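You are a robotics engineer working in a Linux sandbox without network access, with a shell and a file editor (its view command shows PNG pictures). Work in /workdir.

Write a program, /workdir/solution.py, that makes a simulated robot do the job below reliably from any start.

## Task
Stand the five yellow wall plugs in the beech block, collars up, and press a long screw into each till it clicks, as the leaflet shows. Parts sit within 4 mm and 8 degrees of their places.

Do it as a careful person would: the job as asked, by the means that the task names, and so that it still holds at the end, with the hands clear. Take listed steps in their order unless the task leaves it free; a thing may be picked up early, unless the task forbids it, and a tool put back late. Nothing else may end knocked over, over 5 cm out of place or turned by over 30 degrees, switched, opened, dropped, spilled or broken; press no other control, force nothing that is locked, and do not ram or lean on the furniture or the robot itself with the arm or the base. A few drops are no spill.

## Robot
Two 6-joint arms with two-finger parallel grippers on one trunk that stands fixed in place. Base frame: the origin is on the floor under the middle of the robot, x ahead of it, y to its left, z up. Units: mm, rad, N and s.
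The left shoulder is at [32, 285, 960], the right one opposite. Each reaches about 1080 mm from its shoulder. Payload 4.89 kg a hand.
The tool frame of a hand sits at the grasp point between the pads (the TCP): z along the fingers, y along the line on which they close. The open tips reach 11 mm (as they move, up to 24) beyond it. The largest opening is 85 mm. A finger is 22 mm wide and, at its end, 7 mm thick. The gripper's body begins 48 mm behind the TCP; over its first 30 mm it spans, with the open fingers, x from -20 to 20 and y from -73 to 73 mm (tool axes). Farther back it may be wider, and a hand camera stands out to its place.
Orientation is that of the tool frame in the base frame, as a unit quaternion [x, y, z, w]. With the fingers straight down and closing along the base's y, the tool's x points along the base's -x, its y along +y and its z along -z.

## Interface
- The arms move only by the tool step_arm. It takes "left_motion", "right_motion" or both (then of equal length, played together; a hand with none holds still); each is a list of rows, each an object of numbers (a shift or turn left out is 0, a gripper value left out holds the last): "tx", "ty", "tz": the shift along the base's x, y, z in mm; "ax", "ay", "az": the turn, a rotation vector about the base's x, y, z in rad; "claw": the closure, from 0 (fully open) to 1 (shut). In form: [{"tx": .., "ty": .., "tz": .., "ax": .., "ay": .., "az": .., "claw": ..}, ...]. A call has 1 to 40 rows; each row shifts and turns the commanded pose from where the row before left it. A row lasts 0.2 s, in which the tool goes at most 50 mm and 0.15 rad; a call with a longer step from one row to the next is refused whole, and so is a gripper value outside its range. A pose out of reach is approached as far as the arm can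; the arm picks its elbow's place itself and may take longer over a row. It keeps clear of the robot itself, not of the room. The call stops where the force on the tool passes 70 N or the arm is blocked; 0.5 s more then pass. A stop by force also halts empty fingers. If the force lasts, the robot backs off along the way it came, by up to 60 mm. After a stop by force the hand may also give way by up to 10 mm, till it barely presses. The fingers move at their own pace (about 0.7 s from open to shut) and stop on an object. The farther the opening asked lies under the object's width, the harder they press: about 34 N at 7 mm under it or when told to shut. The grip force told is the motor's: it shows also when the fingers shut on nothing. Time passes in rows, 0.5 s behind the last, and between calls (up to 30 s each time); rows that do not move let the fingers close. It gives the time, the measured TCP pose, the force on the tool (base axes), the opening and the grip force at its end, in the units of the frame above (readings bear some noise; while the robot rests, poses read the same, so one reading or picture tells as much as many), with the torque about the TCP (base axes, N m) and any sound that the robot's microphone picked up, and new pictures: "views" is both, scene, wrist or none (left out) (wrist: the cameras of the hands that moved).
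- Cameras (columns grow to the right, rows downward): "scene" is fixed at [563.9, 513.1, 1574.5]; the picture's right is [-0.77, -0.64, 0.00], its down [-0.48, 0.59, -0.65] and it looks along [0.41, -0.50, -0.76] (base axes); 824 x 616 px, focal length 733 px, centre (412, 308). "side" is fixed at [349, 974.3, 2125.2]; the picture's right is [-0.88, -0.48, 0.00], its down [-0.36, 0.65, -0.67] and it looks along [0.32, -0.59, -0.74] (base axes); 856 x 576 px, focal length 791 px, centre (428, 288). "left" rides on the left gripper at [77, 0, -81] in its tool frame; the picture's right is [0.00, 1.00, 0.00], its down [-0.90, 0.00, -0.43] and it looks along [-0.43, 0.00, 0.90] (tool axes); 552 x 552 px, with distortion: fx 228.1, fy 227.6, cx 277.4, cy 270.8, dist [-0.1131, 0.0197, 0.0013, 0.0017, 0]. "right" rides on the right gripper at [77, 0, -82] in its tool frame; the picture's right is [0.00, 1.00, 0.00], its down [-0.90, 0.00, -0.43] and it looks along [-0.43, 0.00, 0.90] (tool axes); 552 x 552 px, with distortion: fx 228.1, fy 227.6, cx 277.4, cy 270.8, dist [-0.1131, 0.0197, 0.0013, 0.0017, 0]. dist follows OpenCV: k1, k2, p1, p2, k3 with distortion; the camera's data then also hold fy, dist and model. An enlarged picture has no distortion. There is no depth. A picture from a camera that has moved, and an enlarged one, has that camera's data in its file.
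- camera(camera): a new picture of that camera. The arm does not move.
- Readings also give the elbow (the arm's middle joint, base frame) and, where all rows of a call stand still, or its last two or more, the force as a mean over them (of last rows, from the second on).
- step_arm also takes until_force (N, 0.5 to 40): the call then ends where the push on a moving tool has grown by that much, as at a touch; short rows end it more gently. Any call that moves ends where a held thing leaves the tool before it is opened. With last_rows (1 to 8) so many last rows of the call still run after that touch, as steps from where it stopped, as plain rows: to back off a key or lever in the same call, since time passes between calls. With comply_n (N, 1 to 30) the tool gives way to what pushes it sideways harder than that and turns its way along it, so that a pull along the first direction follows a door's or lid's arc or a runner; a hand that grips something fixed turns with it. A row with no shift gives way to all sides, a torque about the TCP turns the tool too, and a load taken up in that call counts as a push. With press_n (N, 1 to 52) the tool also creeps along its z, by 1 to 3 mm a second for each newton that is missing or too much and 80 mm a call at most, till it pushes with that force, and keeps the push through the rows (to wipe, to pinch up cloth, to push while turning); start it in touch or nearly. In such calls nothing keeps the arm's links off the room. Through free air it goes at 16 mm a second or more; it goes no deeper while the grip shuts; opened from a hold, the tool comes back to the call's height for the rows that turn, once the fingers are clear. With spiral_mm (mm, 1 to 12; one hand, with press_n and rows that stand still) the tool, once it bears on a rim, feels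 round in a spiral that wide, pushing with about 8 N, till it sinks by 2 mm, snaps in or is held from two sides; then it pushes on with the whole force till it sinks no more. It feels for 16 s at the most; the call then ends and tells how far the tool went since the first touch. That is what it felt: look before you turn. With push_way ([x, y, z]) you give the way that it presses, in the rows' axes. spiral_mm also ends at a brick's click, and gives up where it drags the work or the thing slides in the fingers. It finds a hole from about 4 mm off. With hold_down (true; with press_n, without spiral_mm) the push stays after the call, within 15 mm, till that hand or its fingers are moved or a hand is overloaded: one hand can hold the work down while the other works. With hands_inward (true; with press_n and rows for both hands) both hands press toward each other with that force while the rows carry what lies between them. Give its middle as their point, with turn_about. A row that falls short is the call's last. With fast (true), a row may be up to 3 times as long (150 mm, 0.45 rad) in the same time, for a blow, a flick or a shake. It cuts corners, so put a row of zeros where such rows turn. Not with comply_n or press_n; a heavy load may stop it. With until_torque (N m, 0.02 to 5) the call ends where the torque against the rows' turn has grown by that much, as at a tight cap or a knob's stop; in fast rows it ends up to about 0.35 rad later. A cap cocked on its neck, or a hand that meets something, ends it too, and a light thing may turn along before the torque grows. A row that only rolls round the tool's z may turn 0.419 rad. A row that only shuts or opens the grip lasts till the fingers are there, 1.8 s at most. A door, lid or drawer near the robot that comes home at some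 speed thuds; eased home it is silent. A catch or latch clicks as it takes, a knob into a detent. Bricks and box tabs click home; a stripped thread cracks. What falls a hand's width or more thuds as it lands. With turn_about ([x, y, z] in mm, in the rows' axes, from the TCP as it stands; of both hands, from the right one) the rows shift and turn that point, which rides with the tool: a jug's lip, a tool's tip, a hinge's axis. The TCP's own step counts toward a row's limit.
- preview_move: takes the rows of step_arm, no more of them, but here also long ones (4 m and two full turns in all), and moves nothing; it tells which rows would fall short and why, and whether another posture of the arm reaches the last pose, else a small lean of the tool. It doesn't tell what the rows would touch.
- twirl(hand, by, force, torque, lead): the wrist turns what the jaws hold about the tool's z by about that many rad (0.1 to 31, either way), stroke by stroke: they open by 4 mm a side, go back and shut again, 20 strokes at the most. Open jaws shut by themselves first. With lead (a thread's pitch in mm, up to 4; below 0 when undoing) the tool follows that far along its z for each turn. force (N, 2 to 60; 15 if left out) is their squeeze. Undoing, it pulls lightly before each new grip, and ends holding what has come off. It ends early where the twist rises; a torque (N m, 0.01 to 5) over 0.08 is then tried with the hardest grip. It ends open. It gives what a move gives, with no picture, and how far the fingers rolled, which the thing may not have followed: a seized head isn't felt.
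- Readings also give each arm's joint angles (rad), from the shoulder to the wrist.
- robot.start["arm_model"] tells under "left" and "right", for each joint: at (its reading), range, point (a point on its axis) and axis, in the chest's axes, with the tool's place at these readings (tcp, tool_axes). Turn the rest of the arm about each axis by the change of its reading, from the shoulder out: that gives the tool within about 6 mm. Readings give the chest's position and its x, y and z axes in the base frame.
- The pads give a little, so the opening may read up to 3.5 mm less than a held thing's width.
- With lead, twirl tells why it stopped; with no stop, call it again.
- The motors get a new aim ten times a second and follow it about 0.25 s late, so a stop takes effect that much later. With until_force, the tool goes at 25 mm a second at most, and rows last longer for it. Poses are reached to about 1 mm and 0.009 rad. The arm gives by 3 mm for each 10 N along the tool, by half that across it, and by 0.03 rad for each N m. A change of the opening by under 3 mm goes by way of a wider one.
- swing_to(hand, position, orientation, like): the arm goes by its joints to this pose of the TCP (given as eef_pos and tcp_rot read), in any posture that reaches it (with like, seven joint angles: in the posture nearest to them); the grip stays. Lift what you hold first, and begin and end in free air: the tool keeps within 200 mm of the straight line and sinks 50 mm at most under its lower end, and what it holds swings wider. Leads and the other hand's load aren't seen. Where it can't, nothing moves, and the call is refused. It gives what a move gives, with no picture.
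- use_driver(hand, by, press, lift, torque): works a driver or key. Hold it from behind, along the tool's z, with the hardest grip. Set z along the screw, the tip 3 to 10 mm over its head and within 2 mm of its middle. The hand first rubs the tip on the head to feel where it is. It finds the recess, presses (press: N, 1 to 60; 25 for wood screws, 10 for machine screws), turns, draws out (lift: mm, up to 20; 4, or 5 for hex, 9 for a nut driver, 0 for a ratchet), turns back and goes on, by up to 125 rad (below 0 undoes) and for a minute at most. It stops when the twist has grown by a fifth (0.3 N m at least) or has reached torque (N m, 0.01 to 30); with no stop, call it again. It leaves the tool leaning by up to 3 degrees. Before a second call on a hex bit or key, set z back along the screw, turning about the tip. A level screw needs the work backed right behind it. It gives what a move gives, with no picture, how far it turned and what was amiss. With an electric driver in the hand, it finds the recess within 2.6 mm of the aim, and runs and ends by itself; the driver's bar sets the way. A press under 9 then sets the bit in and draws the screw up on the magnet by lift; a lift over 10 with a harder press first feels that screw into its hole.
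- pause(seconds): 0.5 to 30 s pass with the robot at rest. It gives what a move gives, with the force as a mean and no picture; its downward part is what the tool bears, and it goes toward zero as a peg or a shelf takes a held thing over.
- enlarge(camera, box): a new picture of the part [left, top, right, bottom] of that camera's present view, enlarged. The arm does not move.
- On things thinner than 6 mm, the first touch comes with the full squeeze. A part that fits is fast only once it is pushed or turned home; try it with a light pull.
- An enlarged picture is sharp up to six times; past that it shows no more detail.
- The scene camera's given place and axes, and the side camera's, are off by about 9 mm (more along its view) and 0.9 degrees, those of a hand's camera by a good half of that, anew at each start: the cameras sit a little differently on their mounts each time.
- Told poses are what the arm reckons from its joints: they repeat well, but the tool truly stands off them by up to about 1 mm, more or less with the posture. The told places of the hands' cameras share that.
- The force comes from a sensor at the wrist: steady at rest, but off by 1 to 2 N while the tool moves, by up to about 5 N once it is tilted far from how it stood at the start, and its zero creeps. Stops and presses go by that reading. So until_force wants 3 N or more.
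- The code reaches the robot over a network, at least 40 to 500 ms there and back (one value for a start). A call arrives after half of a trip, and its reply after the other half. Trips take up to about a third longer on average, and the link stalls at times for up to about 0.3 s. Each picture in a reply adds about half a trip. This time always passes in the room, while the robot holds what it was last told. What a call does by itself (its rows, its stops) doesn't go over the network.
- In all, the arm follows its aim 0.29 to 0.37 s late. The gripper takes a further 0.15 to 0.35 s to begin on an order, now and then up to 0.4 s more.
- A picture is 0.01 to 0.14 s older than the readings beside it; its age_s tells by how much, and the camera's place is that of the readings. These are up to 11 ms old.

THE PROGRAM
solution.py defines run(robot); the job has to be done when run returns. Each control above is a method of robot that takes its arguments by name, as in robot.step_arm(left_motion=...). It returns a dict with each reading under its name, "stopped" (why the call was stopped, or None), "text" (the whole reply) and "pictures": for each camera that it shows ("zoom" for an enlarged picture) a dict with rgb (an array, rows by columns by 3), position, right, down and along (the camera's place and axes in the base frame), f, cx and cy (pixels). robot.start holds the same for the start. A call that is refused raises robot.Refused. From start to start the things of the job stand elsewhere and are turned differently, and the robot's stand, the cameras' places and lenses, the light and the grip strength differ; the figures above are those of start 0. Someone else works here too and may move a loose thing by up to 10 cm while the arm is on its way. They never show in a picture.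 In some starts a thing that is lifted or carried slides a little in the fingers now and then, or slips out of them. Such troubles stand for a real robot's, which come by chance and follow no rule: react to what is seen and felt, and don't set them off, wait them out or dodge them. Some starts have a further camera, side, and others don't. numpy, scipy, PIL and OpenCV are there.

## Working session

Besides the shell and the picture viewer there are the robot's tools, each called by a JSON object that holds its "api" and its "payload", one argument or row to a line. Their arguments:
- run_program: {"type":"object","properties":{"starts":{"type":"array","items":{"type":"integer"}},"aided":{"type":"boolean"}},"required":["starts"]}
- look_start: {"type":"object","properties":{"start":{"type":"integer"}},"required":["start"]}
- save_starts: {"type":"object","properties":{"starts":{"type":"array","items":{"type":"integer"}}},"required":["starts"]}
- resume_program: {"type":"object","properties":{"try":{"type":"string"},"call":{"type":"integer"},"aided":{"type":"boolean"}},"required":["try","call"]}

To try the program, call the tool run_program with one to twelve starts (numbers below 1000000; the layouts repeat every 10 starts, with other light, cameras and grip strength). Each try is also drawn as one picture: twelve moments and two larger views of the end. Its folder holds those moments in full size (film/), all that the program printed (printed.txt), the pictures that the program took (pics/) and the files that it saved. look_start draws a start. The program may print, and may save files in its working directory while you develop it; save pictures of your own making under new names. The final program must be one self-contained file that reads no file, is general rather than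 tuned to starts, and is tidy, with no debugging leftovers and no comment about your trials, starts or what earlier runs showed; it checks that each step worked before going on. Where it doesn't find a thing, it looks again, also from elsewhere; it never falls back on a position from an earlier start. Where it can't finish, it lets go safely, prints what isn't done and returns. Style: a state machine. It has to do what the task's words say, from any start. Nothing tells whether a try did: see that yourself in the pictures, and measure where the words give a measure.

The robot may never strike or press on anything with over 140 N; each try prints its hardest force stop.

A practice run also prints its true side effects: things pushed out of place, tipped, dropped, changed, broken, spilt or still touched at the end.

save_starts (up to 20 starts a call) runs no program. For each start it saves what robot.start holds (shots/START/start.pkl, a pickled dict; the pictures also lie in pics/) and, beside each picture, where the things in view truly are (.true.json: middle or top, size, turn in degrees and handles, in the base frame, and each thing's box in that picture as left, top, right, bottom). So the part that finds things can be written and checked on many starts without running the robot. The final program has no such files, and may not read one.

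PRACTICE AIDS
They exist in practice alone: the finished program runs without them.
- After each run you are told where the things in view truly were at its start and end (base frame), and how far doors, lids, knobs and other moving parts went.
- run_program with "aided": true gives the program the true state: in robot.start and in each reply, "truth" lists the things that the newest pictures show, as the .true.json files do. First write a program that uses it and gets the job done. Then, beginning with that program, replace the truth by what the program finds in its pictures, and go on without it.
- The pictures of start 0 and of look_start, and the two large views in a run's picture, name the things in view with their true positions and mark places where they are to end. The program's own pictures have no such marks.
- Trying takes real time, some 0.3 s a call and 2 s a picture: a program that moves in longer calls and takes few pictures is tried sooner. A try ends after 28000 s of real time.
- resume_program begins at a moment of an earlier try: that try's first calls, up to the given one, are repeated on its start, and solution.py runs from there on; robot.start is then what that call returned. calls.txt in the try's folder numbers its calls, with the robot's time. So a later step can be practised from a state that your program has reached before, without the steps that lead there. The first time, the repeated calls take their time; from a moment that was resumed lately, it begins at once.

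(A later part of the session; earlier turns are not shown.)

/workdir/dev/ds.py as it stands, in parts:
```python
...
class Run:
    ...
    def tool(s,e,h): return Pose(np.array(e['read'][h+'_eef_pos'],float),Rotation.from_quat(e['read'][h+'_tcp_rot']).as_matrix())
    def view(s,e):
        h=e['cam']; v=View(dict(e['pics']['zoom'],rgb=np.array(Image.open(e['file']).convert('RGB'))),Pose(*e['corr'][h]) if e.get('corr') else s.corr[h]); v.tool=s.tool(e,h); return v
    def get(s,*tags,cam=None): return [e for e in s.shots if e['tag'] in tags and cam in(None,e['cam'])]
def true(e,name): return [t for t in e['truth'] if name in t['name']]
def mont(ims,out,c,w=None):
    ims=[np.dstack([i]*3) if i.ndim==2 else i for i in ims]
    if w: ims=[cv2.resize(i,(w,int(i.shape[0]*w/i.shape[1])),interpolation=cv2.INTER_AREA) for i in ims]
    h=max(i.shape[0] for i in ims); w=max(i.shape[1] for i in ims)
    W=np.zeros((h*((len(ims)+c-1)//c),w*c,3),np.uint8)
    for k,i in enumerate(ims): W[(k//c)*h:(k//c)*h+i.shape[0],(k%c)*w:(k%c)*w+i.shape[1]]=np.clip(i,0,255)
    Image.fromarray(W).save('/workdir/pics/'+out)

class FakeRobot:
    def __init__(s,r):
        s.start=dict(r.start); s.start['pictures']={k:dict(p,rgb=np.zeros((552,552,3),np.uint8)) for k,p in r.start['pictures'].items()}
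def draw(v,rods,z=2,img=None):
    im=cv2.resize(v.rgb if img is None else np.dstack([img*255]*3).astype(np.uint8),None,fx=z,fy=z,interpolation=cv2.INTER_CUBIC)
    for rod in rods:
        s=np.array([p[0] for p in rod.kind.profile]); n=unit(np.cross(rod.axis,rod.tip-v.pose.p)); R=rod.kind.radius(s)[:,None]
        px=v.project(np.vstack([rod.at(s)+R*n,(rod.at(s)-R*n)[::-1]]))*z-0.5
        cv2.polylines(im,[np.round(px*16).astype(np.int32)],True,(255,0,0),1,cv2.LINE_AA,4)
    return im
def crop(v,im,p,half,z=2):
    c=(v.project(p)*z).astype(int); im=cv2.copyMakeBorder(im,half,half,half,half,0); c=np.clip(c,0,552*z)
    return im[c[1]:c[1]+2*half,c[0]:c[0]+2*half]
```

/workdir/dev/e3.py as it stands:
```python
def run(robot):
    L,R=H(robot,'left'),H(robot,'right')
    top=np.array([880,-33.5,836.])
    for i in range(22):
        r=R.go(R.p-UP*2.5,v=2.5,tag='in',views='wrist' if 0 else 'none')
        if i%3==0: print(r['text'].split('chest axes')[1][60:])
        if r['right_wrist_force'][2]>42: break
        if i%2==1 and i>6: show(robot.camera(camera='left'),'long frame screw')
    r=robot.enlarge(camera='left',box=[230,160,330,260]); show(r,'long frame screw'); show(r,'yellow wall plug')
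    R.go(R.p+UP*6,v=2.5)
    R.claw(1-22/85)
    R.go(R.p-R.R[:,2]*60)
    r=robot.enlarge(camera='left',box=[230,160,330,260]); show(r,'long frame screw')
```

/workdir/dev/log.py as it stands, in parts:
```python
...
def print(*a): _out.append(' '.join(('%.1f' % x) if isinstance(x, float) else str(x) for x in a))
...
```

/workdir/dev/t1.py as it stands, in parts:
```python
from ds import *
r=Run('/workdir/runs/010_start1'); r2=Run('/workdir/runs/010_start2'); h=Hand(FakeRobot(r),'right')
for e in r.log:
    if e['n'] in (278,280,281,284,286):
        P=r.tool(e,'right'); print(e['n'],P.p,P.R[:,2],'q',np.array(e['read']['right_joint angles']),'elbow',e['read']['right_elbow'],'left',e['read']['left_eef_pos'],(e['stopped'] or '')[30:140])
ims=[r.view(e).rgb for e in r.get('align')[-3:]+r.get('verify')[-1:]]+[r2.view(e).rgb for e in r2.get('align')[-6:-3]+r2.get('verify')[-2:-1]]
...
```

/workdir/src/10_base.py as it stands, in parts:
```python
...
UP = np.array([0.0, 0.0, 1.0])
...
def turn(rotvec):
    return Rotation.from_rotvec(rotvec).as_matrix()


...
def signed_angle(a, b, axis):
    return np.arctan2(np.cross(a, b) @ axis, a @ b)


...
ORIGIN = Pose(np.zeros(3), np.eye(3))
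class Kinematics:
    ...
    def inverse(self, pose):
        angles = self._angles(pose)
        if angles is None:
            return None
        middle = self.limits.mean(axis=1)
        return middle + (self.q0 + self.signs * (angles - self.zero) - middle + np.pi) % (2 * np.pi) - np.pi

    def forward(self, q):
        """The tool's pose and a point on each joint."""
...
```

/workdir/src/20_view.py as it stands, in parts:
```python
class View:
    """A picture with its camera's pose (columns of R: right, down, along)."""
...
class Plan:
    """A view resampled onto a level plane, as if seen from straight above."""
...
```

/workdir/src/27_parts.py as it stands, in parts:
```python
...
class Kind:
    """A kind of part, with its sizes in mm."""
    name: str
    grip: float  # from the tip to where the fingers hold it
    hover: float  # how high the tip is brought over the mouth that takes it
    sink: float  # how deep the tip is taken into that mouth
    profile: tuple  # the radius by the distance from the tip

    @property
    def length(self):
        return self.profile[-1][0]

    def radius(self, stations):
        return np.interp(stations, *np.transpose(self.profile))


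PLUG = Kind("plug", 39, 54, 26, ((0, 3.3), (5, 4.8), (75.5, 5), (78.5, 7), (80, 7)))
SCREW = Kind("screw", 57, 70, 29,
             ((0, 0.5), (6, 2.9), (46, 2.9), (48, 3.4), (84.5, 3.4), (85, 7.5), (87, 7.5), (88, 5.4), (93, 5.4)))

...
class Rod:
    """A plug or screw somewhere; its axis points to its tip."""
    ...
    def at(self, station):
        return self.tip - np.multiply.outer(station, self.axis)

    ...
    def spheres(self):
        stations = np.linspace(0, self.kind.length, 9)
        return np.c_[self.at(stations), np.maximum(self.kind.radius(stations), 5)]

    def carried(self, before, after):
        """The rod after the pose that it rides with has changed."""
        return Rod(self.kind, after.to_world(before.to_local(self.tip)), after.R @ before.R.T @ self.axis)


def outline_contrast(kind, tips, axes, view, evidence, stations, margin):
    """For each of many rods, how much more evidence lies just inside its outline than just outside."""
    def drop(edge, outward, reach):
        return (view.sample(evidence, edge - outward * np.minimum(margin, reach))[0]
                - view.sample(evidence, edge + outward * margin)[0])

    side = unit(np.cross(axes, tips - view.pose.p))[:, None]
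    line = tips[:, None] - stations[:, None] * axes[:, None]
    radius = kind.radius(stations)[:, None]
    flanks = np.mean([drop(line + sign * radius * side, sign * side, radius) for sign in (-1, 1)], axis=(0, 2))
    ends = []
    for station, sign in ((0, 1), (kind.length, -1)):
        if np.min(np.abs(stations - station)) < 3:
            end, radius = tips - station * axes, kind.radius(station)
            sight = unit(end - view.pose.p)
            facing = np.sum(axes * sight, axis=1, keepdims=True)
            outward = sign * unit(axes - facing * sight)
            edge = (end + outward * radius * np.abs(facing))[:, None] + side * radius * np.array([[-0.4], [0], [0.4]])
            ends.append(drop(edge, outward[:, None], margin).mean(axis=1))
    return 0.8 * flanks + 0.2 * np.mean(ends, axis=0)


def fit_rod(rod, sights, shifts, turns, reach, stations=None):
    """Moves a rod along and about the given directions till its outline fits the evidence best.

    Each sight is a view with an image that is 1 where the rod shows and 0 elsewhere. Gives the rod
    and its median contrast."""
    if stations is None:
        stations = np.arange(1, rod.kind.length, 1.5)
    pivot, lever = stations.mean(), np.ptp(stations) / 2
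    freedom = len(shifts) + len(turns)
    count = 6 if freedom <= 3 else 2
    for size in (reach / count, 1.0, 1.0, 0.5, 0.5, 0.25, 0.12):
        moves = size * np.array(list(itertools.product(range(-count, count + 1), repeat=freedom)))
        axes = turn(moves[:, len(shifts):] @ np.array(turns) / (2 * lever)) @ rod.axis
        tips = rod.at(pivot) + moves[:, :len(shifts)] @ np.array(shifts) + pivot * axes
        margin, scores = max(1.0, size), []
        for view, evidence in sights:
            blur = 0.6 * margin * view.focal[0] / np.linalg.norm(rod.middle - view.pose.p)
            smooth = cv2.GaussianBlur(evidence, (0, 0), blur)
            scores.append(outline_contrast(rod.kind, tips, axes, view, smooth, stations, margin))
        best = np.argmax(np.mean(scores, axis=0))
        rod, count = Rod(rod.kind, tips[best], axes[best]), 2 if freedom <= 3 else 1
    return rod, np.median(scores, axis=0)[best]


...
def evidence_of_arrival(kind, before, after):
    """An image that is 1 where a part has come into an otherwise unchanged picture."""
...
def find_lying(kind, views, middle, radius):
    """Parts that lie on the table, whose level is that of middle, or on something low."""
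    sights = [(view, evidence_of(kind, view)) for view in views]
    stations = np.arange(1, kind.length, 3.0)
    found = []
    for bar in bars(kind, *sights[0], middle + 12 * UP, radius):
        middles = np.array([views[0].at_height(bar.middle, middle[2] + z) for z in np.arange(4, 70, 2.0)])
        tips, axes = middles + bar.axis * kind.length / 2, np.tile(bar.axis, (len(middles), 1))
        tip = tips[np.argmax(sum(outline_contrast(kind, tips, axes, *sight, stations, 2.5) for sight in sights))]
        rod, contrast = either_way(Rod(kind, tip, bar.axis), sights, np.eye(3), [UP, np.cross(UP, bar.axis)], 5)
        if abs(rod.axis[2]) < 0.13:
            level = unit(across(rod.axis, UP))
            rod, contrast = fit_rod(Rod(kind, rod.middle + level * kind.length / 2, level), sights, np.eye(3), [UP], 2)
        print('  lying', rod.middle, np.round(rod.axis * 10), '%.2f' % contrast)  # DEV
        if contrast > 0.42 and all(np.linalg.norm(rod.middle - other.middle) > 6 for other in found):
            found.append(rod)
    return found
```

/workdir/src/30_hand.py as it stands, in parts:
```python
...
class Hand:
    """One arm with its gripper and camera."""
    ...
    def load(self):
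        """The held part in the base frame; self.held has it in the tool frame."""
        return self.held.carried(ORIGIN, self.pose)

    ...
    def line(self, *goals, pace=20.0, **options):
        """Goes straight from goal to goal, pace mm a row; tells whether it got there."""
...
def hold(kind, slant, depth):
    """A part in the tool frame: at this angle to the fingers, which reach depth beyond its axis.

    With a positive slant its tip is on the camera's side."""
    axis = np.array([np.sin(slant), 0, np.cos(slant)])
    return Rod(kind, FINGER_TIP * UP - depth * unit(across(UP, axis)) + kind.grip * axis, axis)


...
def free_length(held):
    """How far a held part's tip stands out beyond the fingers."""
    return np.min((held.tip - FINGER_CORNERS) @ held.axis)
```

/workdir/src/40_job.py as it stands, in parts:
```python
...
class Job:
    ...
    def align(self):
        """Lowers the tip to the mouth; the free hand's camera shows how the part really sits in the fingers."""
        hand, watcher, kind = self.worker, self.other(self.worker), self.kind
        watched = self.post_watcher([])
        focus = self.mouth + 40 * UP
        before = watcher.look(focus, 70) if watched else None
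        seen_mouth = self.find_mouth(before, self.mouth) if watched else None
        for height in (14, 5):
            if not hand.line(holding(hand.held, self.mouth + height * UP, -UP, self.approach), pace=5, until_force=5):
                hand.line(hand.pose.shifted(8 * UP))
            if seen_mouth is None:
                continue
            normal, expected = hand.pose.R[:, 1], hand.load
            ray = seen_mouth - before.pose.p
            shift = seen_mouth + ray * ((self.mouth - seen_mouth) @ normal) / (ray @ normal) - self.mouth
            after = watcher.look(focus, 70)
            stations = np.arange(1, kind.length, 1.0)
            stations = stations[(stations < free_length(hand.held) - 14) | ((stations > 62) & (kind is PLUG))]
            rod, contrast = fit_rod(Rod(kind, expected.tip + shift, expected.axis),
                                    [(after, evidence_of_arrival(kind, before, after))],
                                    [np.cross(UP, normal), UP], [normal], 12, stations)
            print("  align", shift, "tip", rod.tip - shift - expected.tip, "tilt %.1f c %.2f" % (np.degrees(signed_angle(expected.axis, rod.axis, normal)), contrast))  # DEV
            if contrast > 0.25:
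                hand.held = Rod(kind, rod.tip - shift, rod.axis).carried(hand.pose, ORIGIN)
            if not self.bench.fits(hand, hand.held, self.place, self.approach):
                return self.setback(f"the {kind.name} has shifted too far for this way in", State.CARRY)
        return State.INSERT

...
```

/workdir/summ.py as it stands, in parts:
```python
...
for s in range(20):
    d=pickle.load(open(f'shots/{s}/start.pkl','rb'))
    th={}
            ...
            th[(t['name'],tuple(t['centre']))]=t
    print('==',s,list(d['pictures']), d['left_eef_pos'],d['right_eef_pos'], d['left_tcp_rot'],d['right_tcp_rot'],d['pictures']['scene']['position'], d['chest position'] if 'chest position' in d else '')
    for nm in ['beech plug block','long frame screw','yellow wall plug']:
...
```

View /workdir/start0/pics/000_side.png

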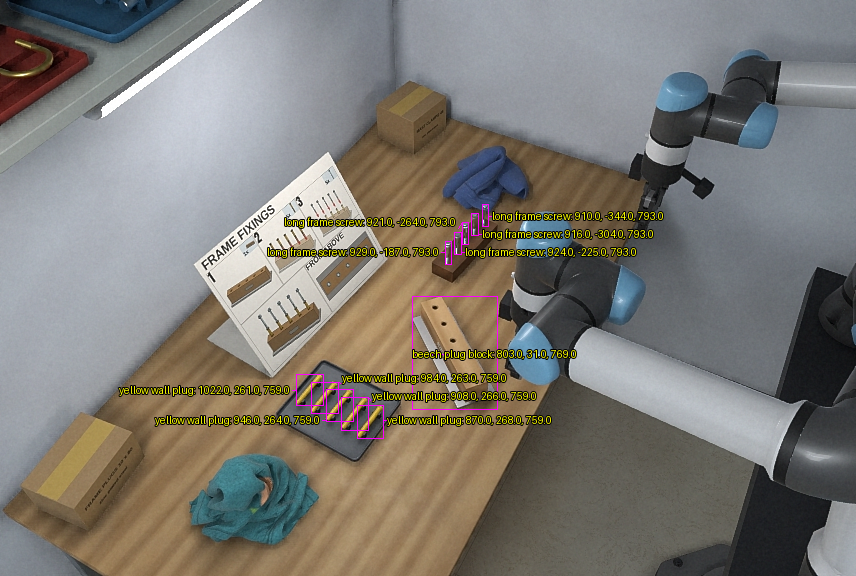

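View /workdir/start0/pics/000_scene.png

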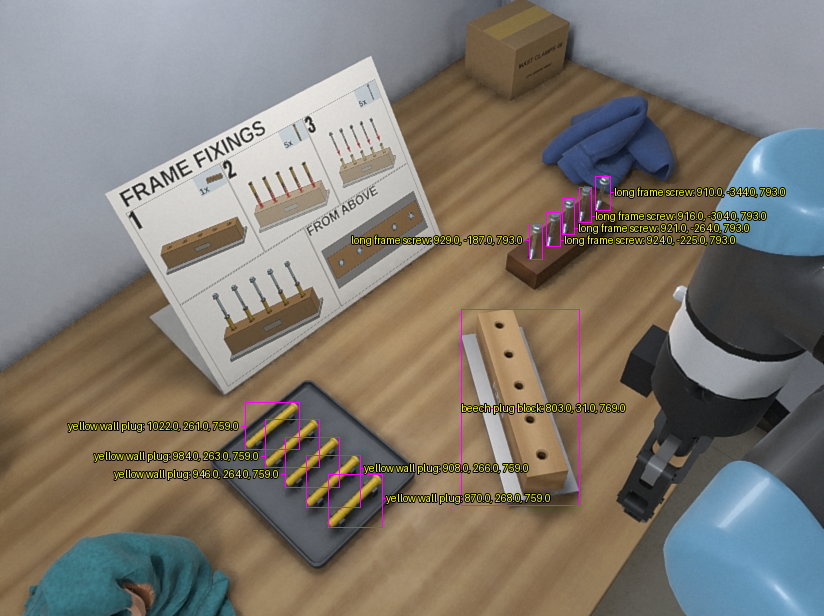

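```bash
cd /workdir && cat > /tmp/w.py <<'E'
exec(open('dev/ds.py').read())
ims=[]
for s in range(10):
    st=pickle.load(open(f'shots/{s}/start.pkl','rb'))
    pics=st['pictures']
    cam='side' if 'side' in pics else 'scene'
    v=View(pics[cam],ORIGIN)
    pl=Plan(v,np.array([900,0,740.]),1000,4.0)
    im=(pl.image*pl.inside[...,None]).astype(np.uint8)[100:400].copy()
    for y in range(-1000,1001,200):
        c=int((y+1000)/4); cv2.line(im,(c,0),(c,8),(255,0,0),1); cv2.putText(im,str(y),(c-15,20),0,0.3,(255,255,0))
    for x in range(400,1500,200):
        r=int((x+100)/4)-100; cv2.line(im,(0,r),(8,r),(255,0,0),1); cv2.putText(im,str(x),(10,r+3),0,0.3,(255,255,0))
    cv2.putText(im,f'{s} {cam}',(400,290),0,0.5,(255,255,255))
    ims.append(im)
mont(ims,'a.png',3)
r=Run('/workdir/runs/010_start1')
for e in r.log[276:288]:
    print(e['n'],e['name'],e['stopped'],e['read']['right_eef_pos'],e['read']['right_elbow'],e['read']['right_wrist_force'])
E
python /tmp/w.py
```

```text
277 enlarge None [881.7, -449.9, 1059.9] [377.0, -477.0, 1237.1] [0.2, 0.3, -0.2]
278 step_arm None [856.5, -386.9, 1052.4] [336.9, -427.8, 1281.8] [0.0, -0.4, -0.2]
279 enlarge None [856.5, -386.9, 1052.4] [336.9, -427.8, 1281.8] [0.0, -0.4, -0.2]
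280 step_arm stopped in row 20 (right hand): the arm was blocked (forearm on something outside); the commanded pose is now the measured one [838.0, -454.7, 1052.0] [296.9, -477.0, 1307.7] [1.5, -0.7, -0.1]
281 step_arm stopped in row 7 (right hand): the arm was blocked (forearm on something outside); the commanded pose is now the measured one [782.2, -475.1, 1070.7] [246.0, -471.9, 1338.1] [0.8, -0.2, -0.2]
282 step_arm stopped in row 5 (right hand): the arm was blocked (forearm on something outside); the commanded pose is now the measured one [760.7, -477.8, 1074.2] [229.0, -468.1, 1347.0] [1.3, -0.3, -0.6]
283 step_arm stopped in row 4 (right hand): the arm was blocked (forearm on something outside); the commanded pose is now the measured one [748.7, -467.5, 1075.2] [218.8, -462.9, 1351.9] [1.1, -0.5, -0.1]
284 step_arm stopped in row 6 (right hand): the arm was blocked; the commanded pose is now the measured one [692.0, -488.6, 1085.1] [169.1, -453.0, 1369.0] [0.8, 0.1, -0.3]
285 step_arm stopped in row 5 (right hand): the arm was blocked (forearm on something outside); the commanded pose is now the measured one [649.6, -497.9, 1088.3] [131.9, -441.9, 1378.2] [0.0, -0.3, -0.6]
286 step_arm stopped in row 5 (right hand): the arm was blocked (forearm on something outside); the commanded pose is now the measured one [613.7, -494.4, 1087.9] [102.1, -430.0, 1382.9] [0.7, -0.6, -0.4]
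287 step_arm None [519.9, -520.1, 1079.7] [30.9, -395.9, 1383.0] [0.6, -0.1, -0.1]
288 step_arm None [519.9, -519.7, 1079.9] [30.9, -395.9, 1383.0] [0.6, 0.2, -0.3]
```

View /workdir/pics/a.png

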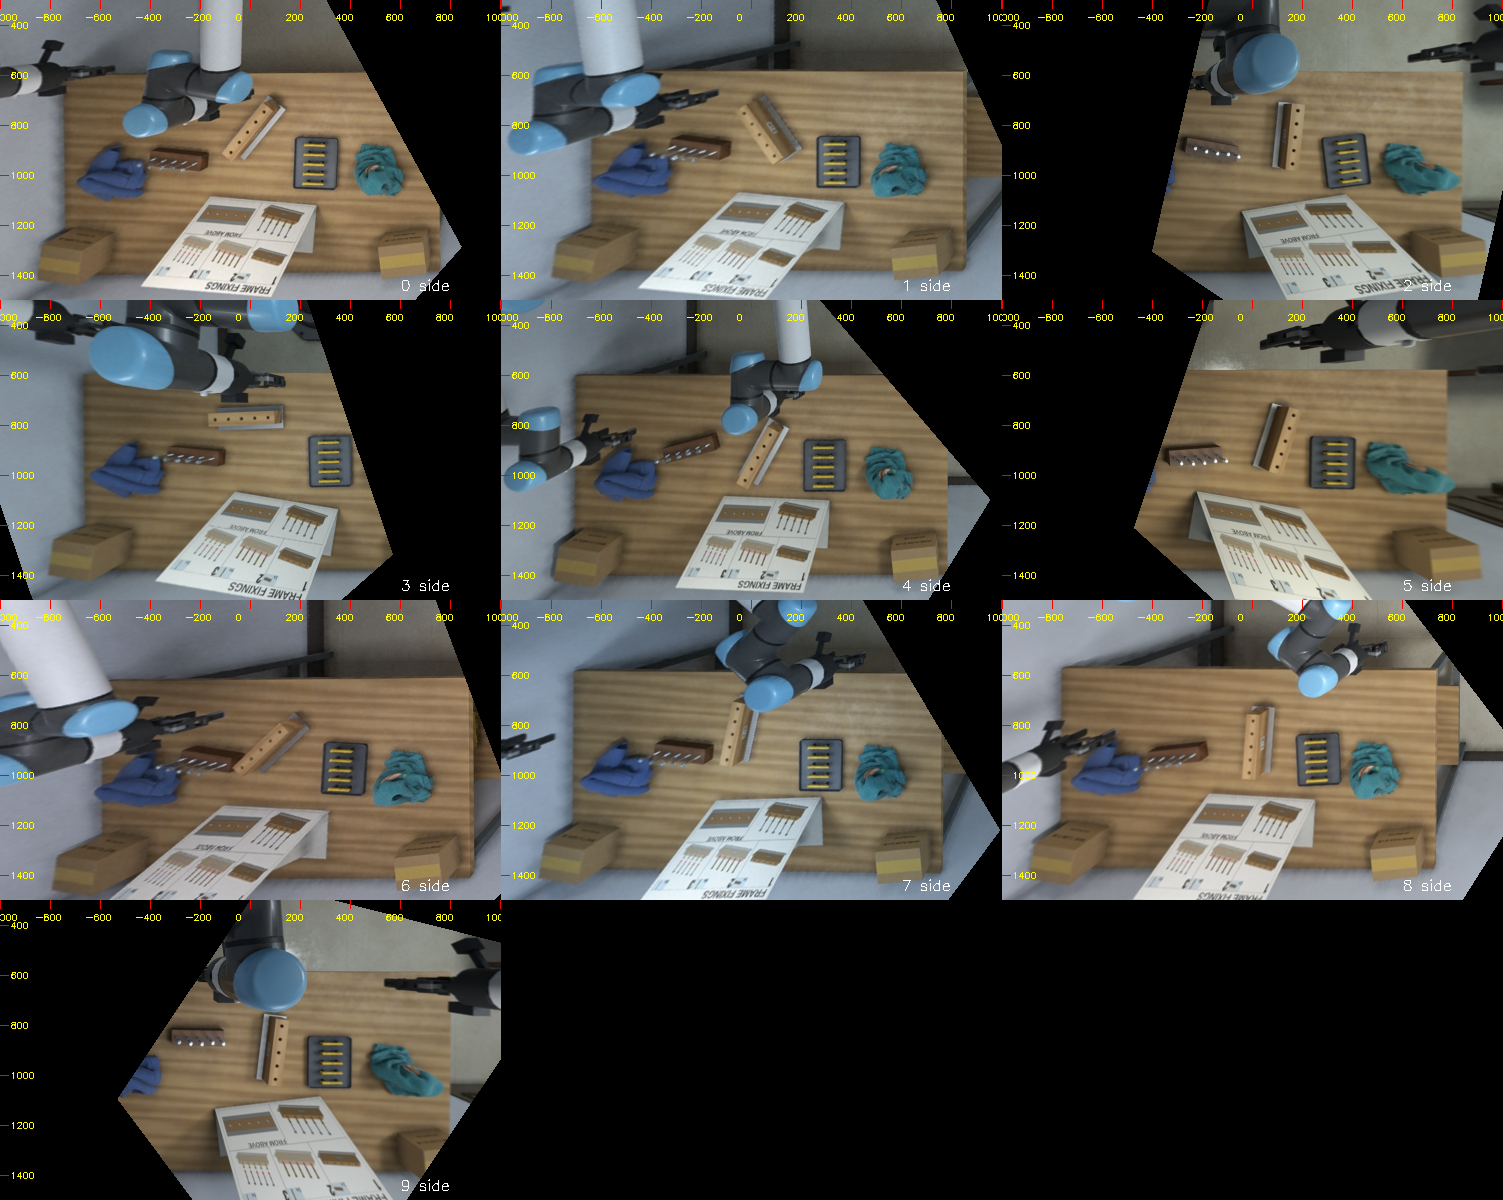

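```bash
cd /workdir
cat > /tmp/w.py <<'E'
exec(open('dev/ds.py').read())
r=Run('/workdir/runs/010_start1')
h=Hand(FakeRobot(r),'right')
for e in r.log[276:288]:
    p=r.tool(e,'right'); s=h.spheres(p,85); k=np.argmin(s[:,1]-s[:,3])
    print(e['n'],bool(e['stopped']),p.p,len(s),k,s[k],s[k,1]-s[k,3], h.arm.inverse(p))
p=h.pose; s=h.spheres(p,85); k=np.argmin(s[:,1]-s[:,3]); print('start',s[k], h.arm.forward(h.arm.inverse(p))[1])
for n in (1,2):
    r=Run('/workdir/runs/010_start%d'%n)
    for hn in ('left','right'):
        h=Hand(FakeRobot(r),hn)
        ext={}
        for e in r.log[:250]:
            s=h.spheres(r.tool(e,hn),e['read'][hn+'_grip_width']); v=np.max(np.abs(s[:,1])+s[:,3])
            ext[e['tag']]=max(ext.get(e['tag'],0),round(v))
        print(n,hn,ext)
E
python /tmp/w.py
```

```text
277 False [ 881.7 -449.9 1059.9] 53 45 [ 756.35 -554.73 1301.17   76.  ] -630.7269910695451 [-0.2   0.86  0.54  1.41  1.57 -0.  ]
278 False [ 856.5 -386.9 1052.4] 53 45 [ 728.53 -449.28 1275.51   76.  ] -525.2764597707766 [-0.05  0.71  0.88  1.69  1.81  1.13]
279 False [ 856.5 -386.9 1052.4] 53 45 [ 728.53 -449.28 1275.51   76.  ] -525.2764597707766 [-0.05  0.71  0.88  1.69  1.81  1.13]
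280 True [ 838.  -454.7 1052. ] 53 45 [ 674.28 -580.26 1279.18   76.  ] -656.2616139370025 [-0.27  0.61  1.03  1.75  1.42 -0.76]
281 True [ 782.2 -475.1 1070.7] 53 45 [ 618.2  -588.94 1300.34   76.  ] -664.9383006846139 [-0.31  0.47  1.2   1.76  1.44 -0.71]
282 True [ 760.7 -477.8 1074.2] 53 45 [ 599.1  -589.06 1305.72   76.  ] -665.0556777461558 [-0.32  0.42  1.25  1.76  1.45 -0.69]
283 True [ 748.7 -467.5 1075.2] 53 45 [ 590.31 -579.99 1307.76   76.  ] -655.9915763554163 [-0.31  0.4   1.29  1.76  1.46 -0.67]
284 True [ 692.  -488.6 1085.1] 53 45 [ 533.84 -588.06 1320.06   76.  ] -664.0616438089281 [-0.35  0.27  1.43  1.75  1.48 -0.63]
285 True [ 649.6 -497.9 1088.3] 53 45 [ 491.8  -588.06 1324.42   76.  ] -664.0586604212733 [-0.39  0.18  1.53  1.76  1.5  -0.6 ]
286 True [ 613.7 -494.4 1087.9] 53 45 [ 460.36 -580.19 1326.12   76.  ] -656.1878391206822 [-0.4   0.1   1.61  1.75  1.52 -0.55]
287 False [ 519.9 -520.1 1079.7] 53 45 [ 370.62 -582.41 1321.39   76.  ] -658.4088775657634 [-0.5  -0.09  1.82  1.73  1.57 -0.5 ]
288 False [ 519.9 -519.7 1079.9] 53 45 [ 370.73 -581.78 1321.5    76.  ] -657.7811372452745 [-0.5  -0.09  1.82  1.73  1.58 -0.5 ]
start [ 141.02 -511.12 1265.27   76.  ] [[  60.1  -420.1   960.  ]
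 [ 168.3  -334.5   960.  ]
 [-101.69 -204.23 1288.42]
 [ 141.02 -511.12 1265.27]
 [ 240.62 -432.32 1265.27]
 [ 302.67 -510.77 1165.3 ]]
1 left {'find_block': 476, 'calibrate': 659, 'find_parts': 660, 'pick': 660, 'carry': 576, 'align': 576, 'insert': 576, 'verify': 576, 'inspect': 446, 'reseat': 468}
1 right {'find_block': 659, 'calibrate': 659, 'find_parts': 660, 'pick': 658, 'carry': 446, 'align': 446, 'insert': 448, 'verify': 448, 'inspect': 660, 'reseat': 659}
2 left {'find_block': 540, 'calibrate': 660, 'find_parts': 660, 'pick': 660, 'carry': 546, 'align': 546, 'insert': 546, 'verify': 546, 'inspect': 541, 'finish': 659}
2 right {'find_block': 660, 'calibrate': 660, 'find_parts': 660, 'pick': 660, 'carry': 407, 'align': 407, 'insert': 407, 'verify': 407, 'inspect': 660, 'finish': 659}
```

```bash
cd /workdir && cat > /tmp/a.py <<'E'
exec(open('dev/ds.py').read())
ims=[]
for n,idx in ((1,4),(2,3),(2,4)):
    r=Run('/workdir/runs/010_start%d'%n)
    al=r.get('align'); al=[al[i:i+3] for i in range(0,len(al),3)][5:]
    b,a1,a2=[r.view(e) for e in al[idx]]
    for a in (a1,a2):
        ims+=[a.rgb, evidence_of_arrival(SCREW,b,a)*255]
mont(ims,'a.png',4,400)
E
python /tmp/a.py
```

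```text
(no output)
```

View /workdir/pics/a.png

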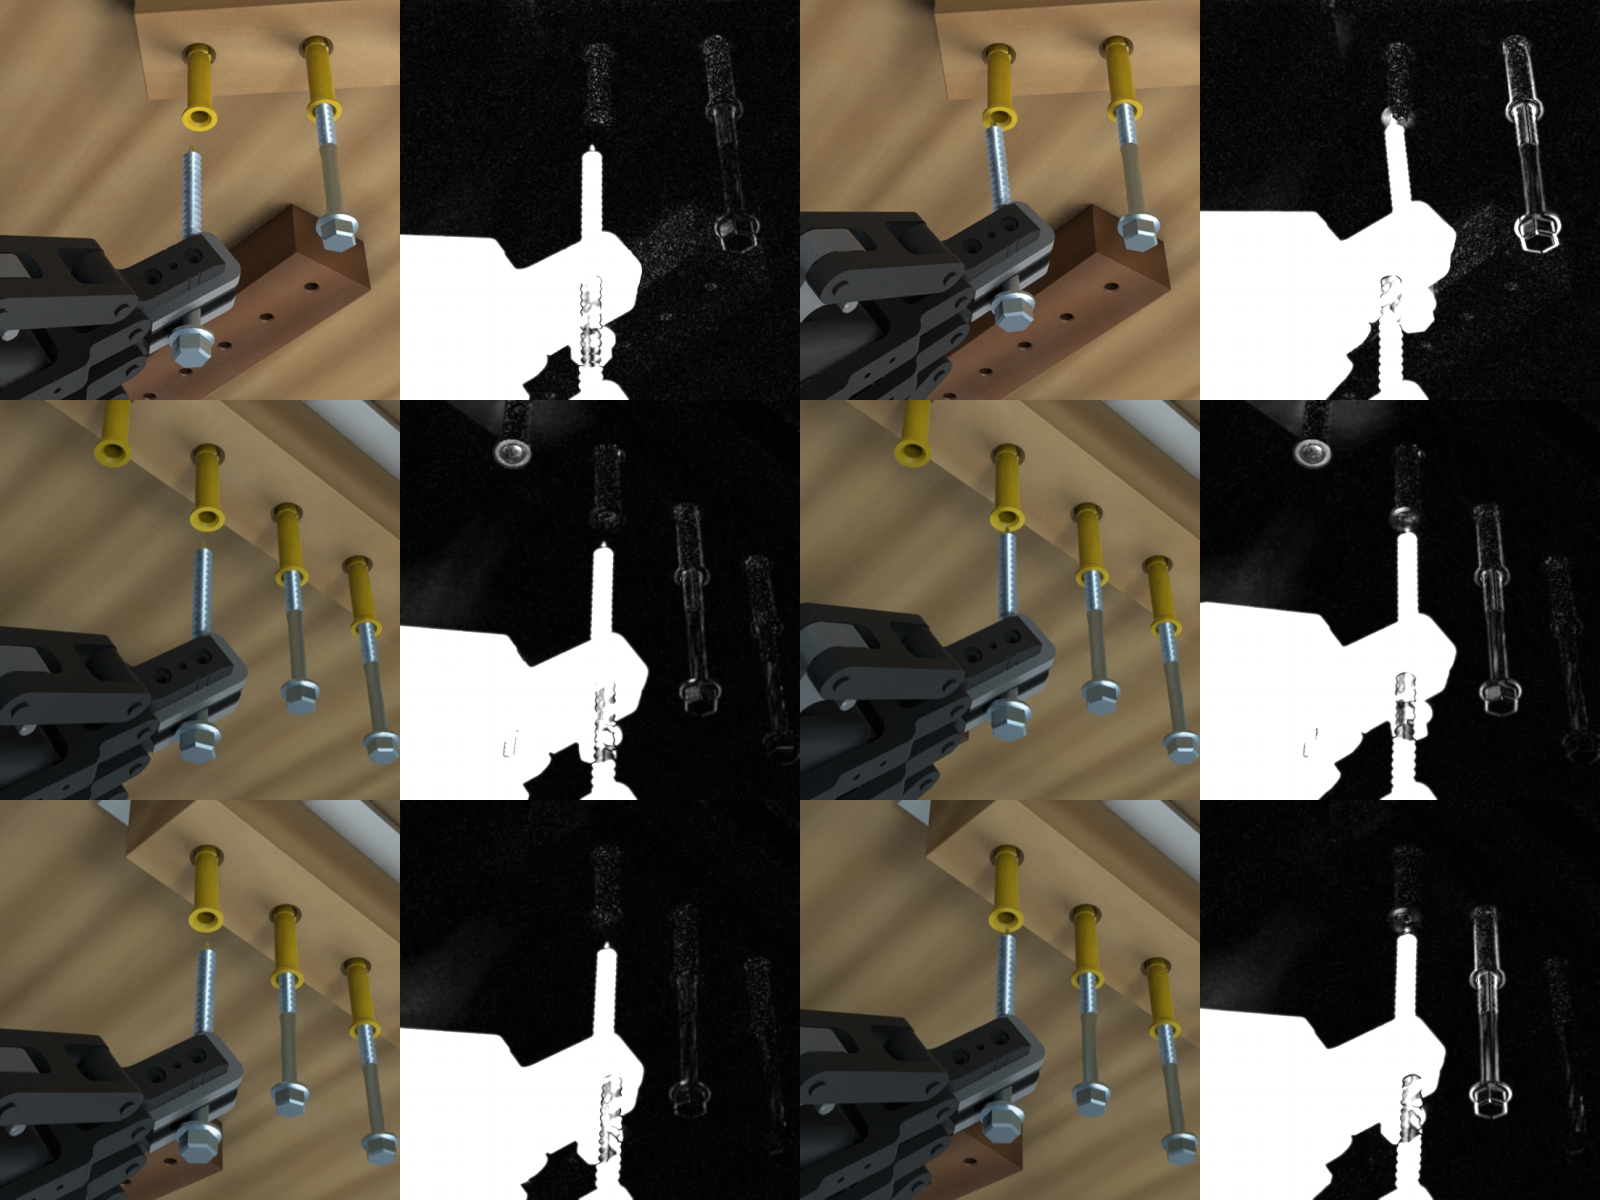

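```bash
cd /workdir && cat > /tmp/a.py <<'E'
exec(open('dev/ds.py').read())
ims=[]
for n,idx in ((1,4),(2,3),(2,4)):
    r=Run('/workdir/runs/010_start%d'%n)
    al=r.get('align'); al=[al[i:i+3] for i in range(0,len(al),3)][5:]
    b,a1,a2=[r.view(e) for e in al[idx]]
    for e,a,hh in ((al[idx][1],a1,14),(al[idx][2],a2,5)):
        tool=r.tool(e,'right')
        held=hold(SCREW,np.radians(55),8)
        exp=held.carried(ORIGIN,tool); normal=tool.R[:,1]
        print([ (t['centre'],t['tilt']) for t in true(e,'screw') if np.linalg.norm(np.array(t['centre'])-exp.middle)<20], exp.middle, free_length(held))
        st=np.arange(1,93,1.0); st=st[st<free_length(held)-14]
        ev=evidence_of_arrival(SCREW,b,a)
        rod,c=fit_rod(exp,[(a,ev)],[np.cross(UP,normal),UP],[normal],12,st)
        print(rod.tip-exp.tip,np.degrees(signed_angle(exp.axis,rod.axis,normal)),c,st.max())
        ims+=[crop(a,draw(a,[rod]),rod.at(15),200), crop(a,draw(a,[rod],img=ev),rod.at(15),200)]
mont(ims,'a.png',4,400)
E
python /tmp/a.py
```

```text
[([730.0, 43.0, 897.0], 0)] [732.88  44.63 896.55] 50.28363325822528
[-3.62 -1.71 -0.25] 0.3928853452325644 0.5605338 36.0
[([734.0, 45.0, 884.0], 4)] [736.32  46.68 882.66] 50.28363325822528
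[-3.1  -1.46 -0.27] -1.014953808517459 0.49283394 36.0
[([790.0, 141.0, 896.0], 1)] [791.45 142.2  897.51] 50.28363325822528
[-2.76 -1.55  3.27] 2.471903630421551 0.54541975 36.0
[([792.0, 143.0, 888.0], 0)] [793.23 143.17 889.76] 50.28363325822528
[-2.45 -1.35  2.68] 2.8811591983721385 0.51606613 36.0
[([742.0, 148.0, 896.0], 2)] [740.89 147.15 897.08] 50.28363325822528
[ 1.36  0.82 -0.5 ] -1.4405795991860701 0.5575934 36.0
[([742.0, 148.0, 889.0], 1)] [741.6  147.66 889.42] 50.28363325822528
[-0.41 -0.24  3.65] 2.2427205123692224 0.51455456 36.0
```

View /workdir/pics/a.png

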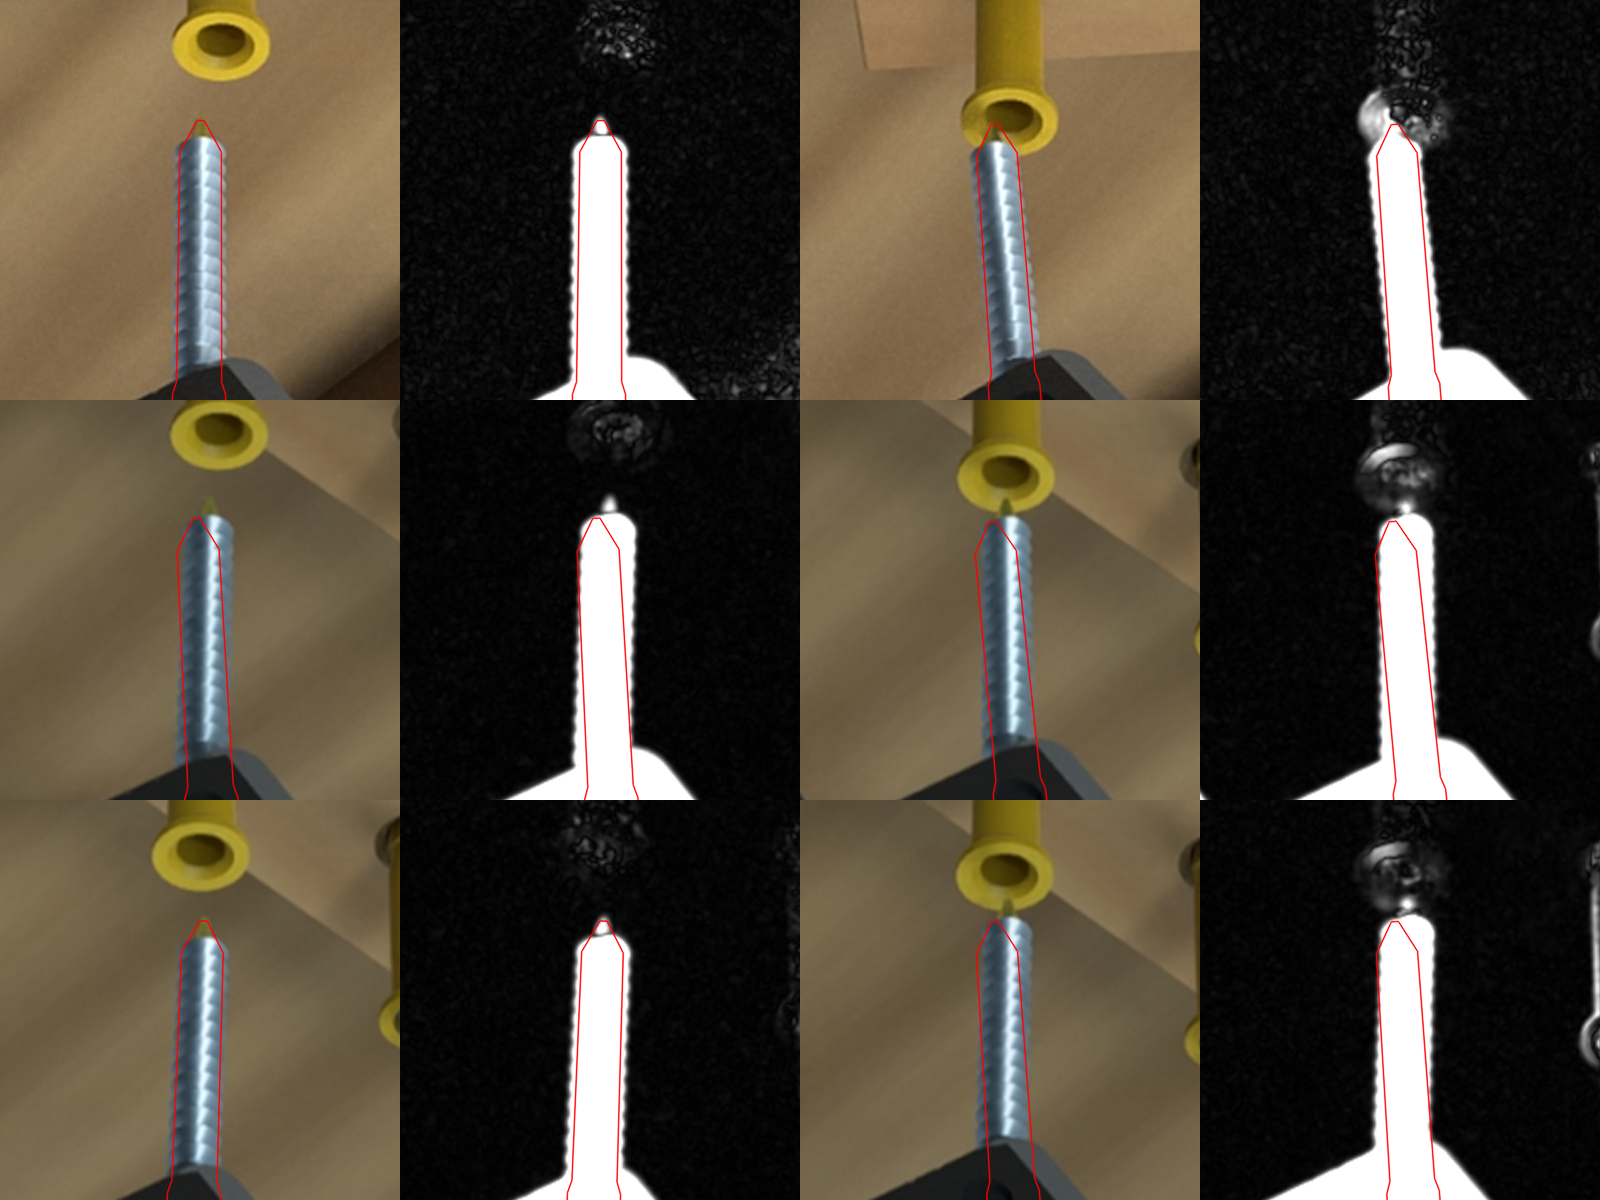

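```bash
cd /workdir && python - <<'E'
import re
p='src/27_parts.py'; s=open(p).read()
s=s.replace('''    profile: tuple  # the radius by the distance from the tip

    @property
    def length(self):
        return self.profile[-1][0]
''','''    profile: tuple  # the radius by the distance from the tip, leaving out a point too thin to see

    @property
    def length(self):
        return self.profile[-1][0]

    def stations(self, step):
        return np.arange(self.profile[0][0] + 1, self.length, step)
''')
s=s.replace('''SCREW = Kind("screw", 57, 70, 29,
             ((0, 0.5), (6, 2.9), (46, 2.9), (48, 3.4), (84.5, 3.4), (85, 7.5), (87, 7.5), (88, 5.4), (93, 5.4)))''','''SCREW = Kind("screw", 57, 70, 29, ((6, 3.5), (84.5, 3.5), (85, 7.5), (87, 7.5), (88, 5.4), (93, 5.4)))''')
s=s.replace("for station, sign in ((0, 1), (kind.length, -1)):","for station, sign in ((kind.profile[0][0], 1), (kind.length, -1)):")
s=s.replace("stations = np.arange(1, rod.kind.length, 1.5)","stations = rod.kind.stations(1.5)")
s=s.replace("stations = np.arange(1, kind.length, 3.0)","stations = kind.stations(3.0)")
open(p,'w').write(s)
p='src/40_job.py'; s=open(p).read()
s=s.replace("stations = np.arange(1, kind.length, 1.0)","stations = kind.stations(1.0)")
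open(p,'w').write(s)
E
cat > /tmp/a.py <<'E'
exec(open('dev/ds.py').read())
ims=[]; rng=np.random.default_rng(0)
for n in (1,2):
  r=Run('/workdir/runs/010_start%d'%n)
  al=r.get('align'); al=[al[i:i+3] for i in range(0,len(al),3)][5:]
  for idx in range(5):
    b,a1,a2=[r.view(e) for e in al[idx]]
    for e,a,hh in ((al[idx][1],a1,14),(al[idx][2],a2,5)):
        tool=r.tool(e,'right')
        held=hold(SCREW,np.radians(55),8)
        exp=held.carried(ORIGIN,tool); normal=tool.R[:,1]
        t=[t for t in true(e,'screw') if np.linalg.norm(np.array(t['centre'])-exp.middle)<20][0]
        st=SCREW.stations(1.0); st=st[st<free_length(held)-14]
        ev=evidence_of_arrival(SCREW,b,a); res=[]
        for k in range(8):
            ax=turn(normal*rng.uniform(-.1,.1))@exp.axis
            g=Rod(SCREW,exp.at(57)+57*ax+UP*rng.uniform(-6,6),ax) if k else exp
            rod,c=fit_rod(g,[(a,ev)],[np.cross(UP,normal),UP],[normal],12,st)
            res.append([(rod.tip-exp.tip)@np.cross(UP,normal),(rod.tip-exp.tip)[2],np.degrees(signed_angle(-UP,rod.axis,normal)),c])
        res=np.array(res); print(n,idx,np.median(res,0),np.ptp(res,axis=0),'true',t['tilt'],rod.middle-t['centre'])
        if idx>2: ims+=[crop(a,draw(a,[rod]),rod.at(15),200)]
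mont(ims,'a.png',4,400)
E
python /tmp/a.py
```

```text
1 0 [ 3.73 -1.99  0.02  0.74] [0.12 0.29 0.31 0.  ] true 0 [-0.99 -0.18  0.11]
1 0 [ 3.74 -2.14  0.18  0.72] [0.15 0.08 0.3  0.  ] true 0 [-0.15 -0.21 -0.27]
1 1 [3.19 0.11 0.52 0.75] [0.17 0.07 0.28 0.  ] true 0 [-1.13  0.39  0.17]
1 1 [ 3.47 -0.46  0.14  0.72] [0.21 0.11 0.38 0.  ] true 0 [-0.62  0.79 -0.17]
1 2 [ 3.13 -0.23 -0.1   0.74] [0.08 0.07 0.21 0.  ] true 0 [-0.45  0.47  0.33]
1 2 [ 2.99 -0.22  0.22  0.73] [0.14 0.11 0.28 0.  ] true 0 [-0.42 -0.22 -0.02]
1 3 [ 1.36 -0.5  -0.67  0.74] [0.17 0.2  0.32 0.  ] true 1 [-0.31 -0.23  0.21]
1 3 [1.45 0.02 0.21 0.73] [0.17 0.12 0.38 0.  ] true 0 [-1.19 -0.25  0.22]
1 4 [ 4.01 -0.03 -0.23  0.74] [0.14 0.05 0.29 0.  ] true 0 [-0.5   0.04 -0.49]
1 4 [ 3.92 -2.62  3.82  0.67] [0.14 2.79 0.63 0.01] true 4 [-1.41 -0.08 -4.03]
2 0 [ 2.78  0.15 -0.29  0.74] [0.07 0.11 0.16 0.  ] true 0 [-0.1  -0.22  0.55]
2 0 [2.88 0.26 0.32 0.72] [0.2  0.11 0.39 0.  ] true 0 [-0.69 -0.39  0.99]
2 1 [2.37 0.2  0.12 0.76] [0.13 0.11 0.27 0.  ] true 0 [-0.23 -0.36  0.52]
2 1 [ 2.23  0.52 -0.08  0.71] [0.18 0.14 0.36 0.  ] true 0 [-0.17 -0.15  0.44]
2 2 [4.57 0.26 0.5  0.74] [0.15 0.11 0.23 0.  ] true 1 [-1.11 -0.67  0.68]
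2 2 [ 4.5   0.35 -0.01  0.73] [0.03 0.12 0.18 0.  ] true 0 [-0.65 -0.7   1.06]
2 3 [ 1.29 -0.61 -1.1   0.75] [0.11 0.09 0.25 0.  ] true 1 [-0.54  0.09  0.89]
2 3 [ 0.79 -1.18  0.15  0.72] [0.09 0.12 0.28 0.  ] true 0 [-0.25 -0.64  0.63]
2 4 [-1.82 -0.59 -1.71  0.74] [0.19 0.16 0.27 0.  ] true 2 [-0.96 -0.76  0.55]
2 4 [-1.44 -0.11 -0.89  0.74] [0.12 0.08 0.23 0.  ] true 1 [-0.58 -0.45  0.35]
```

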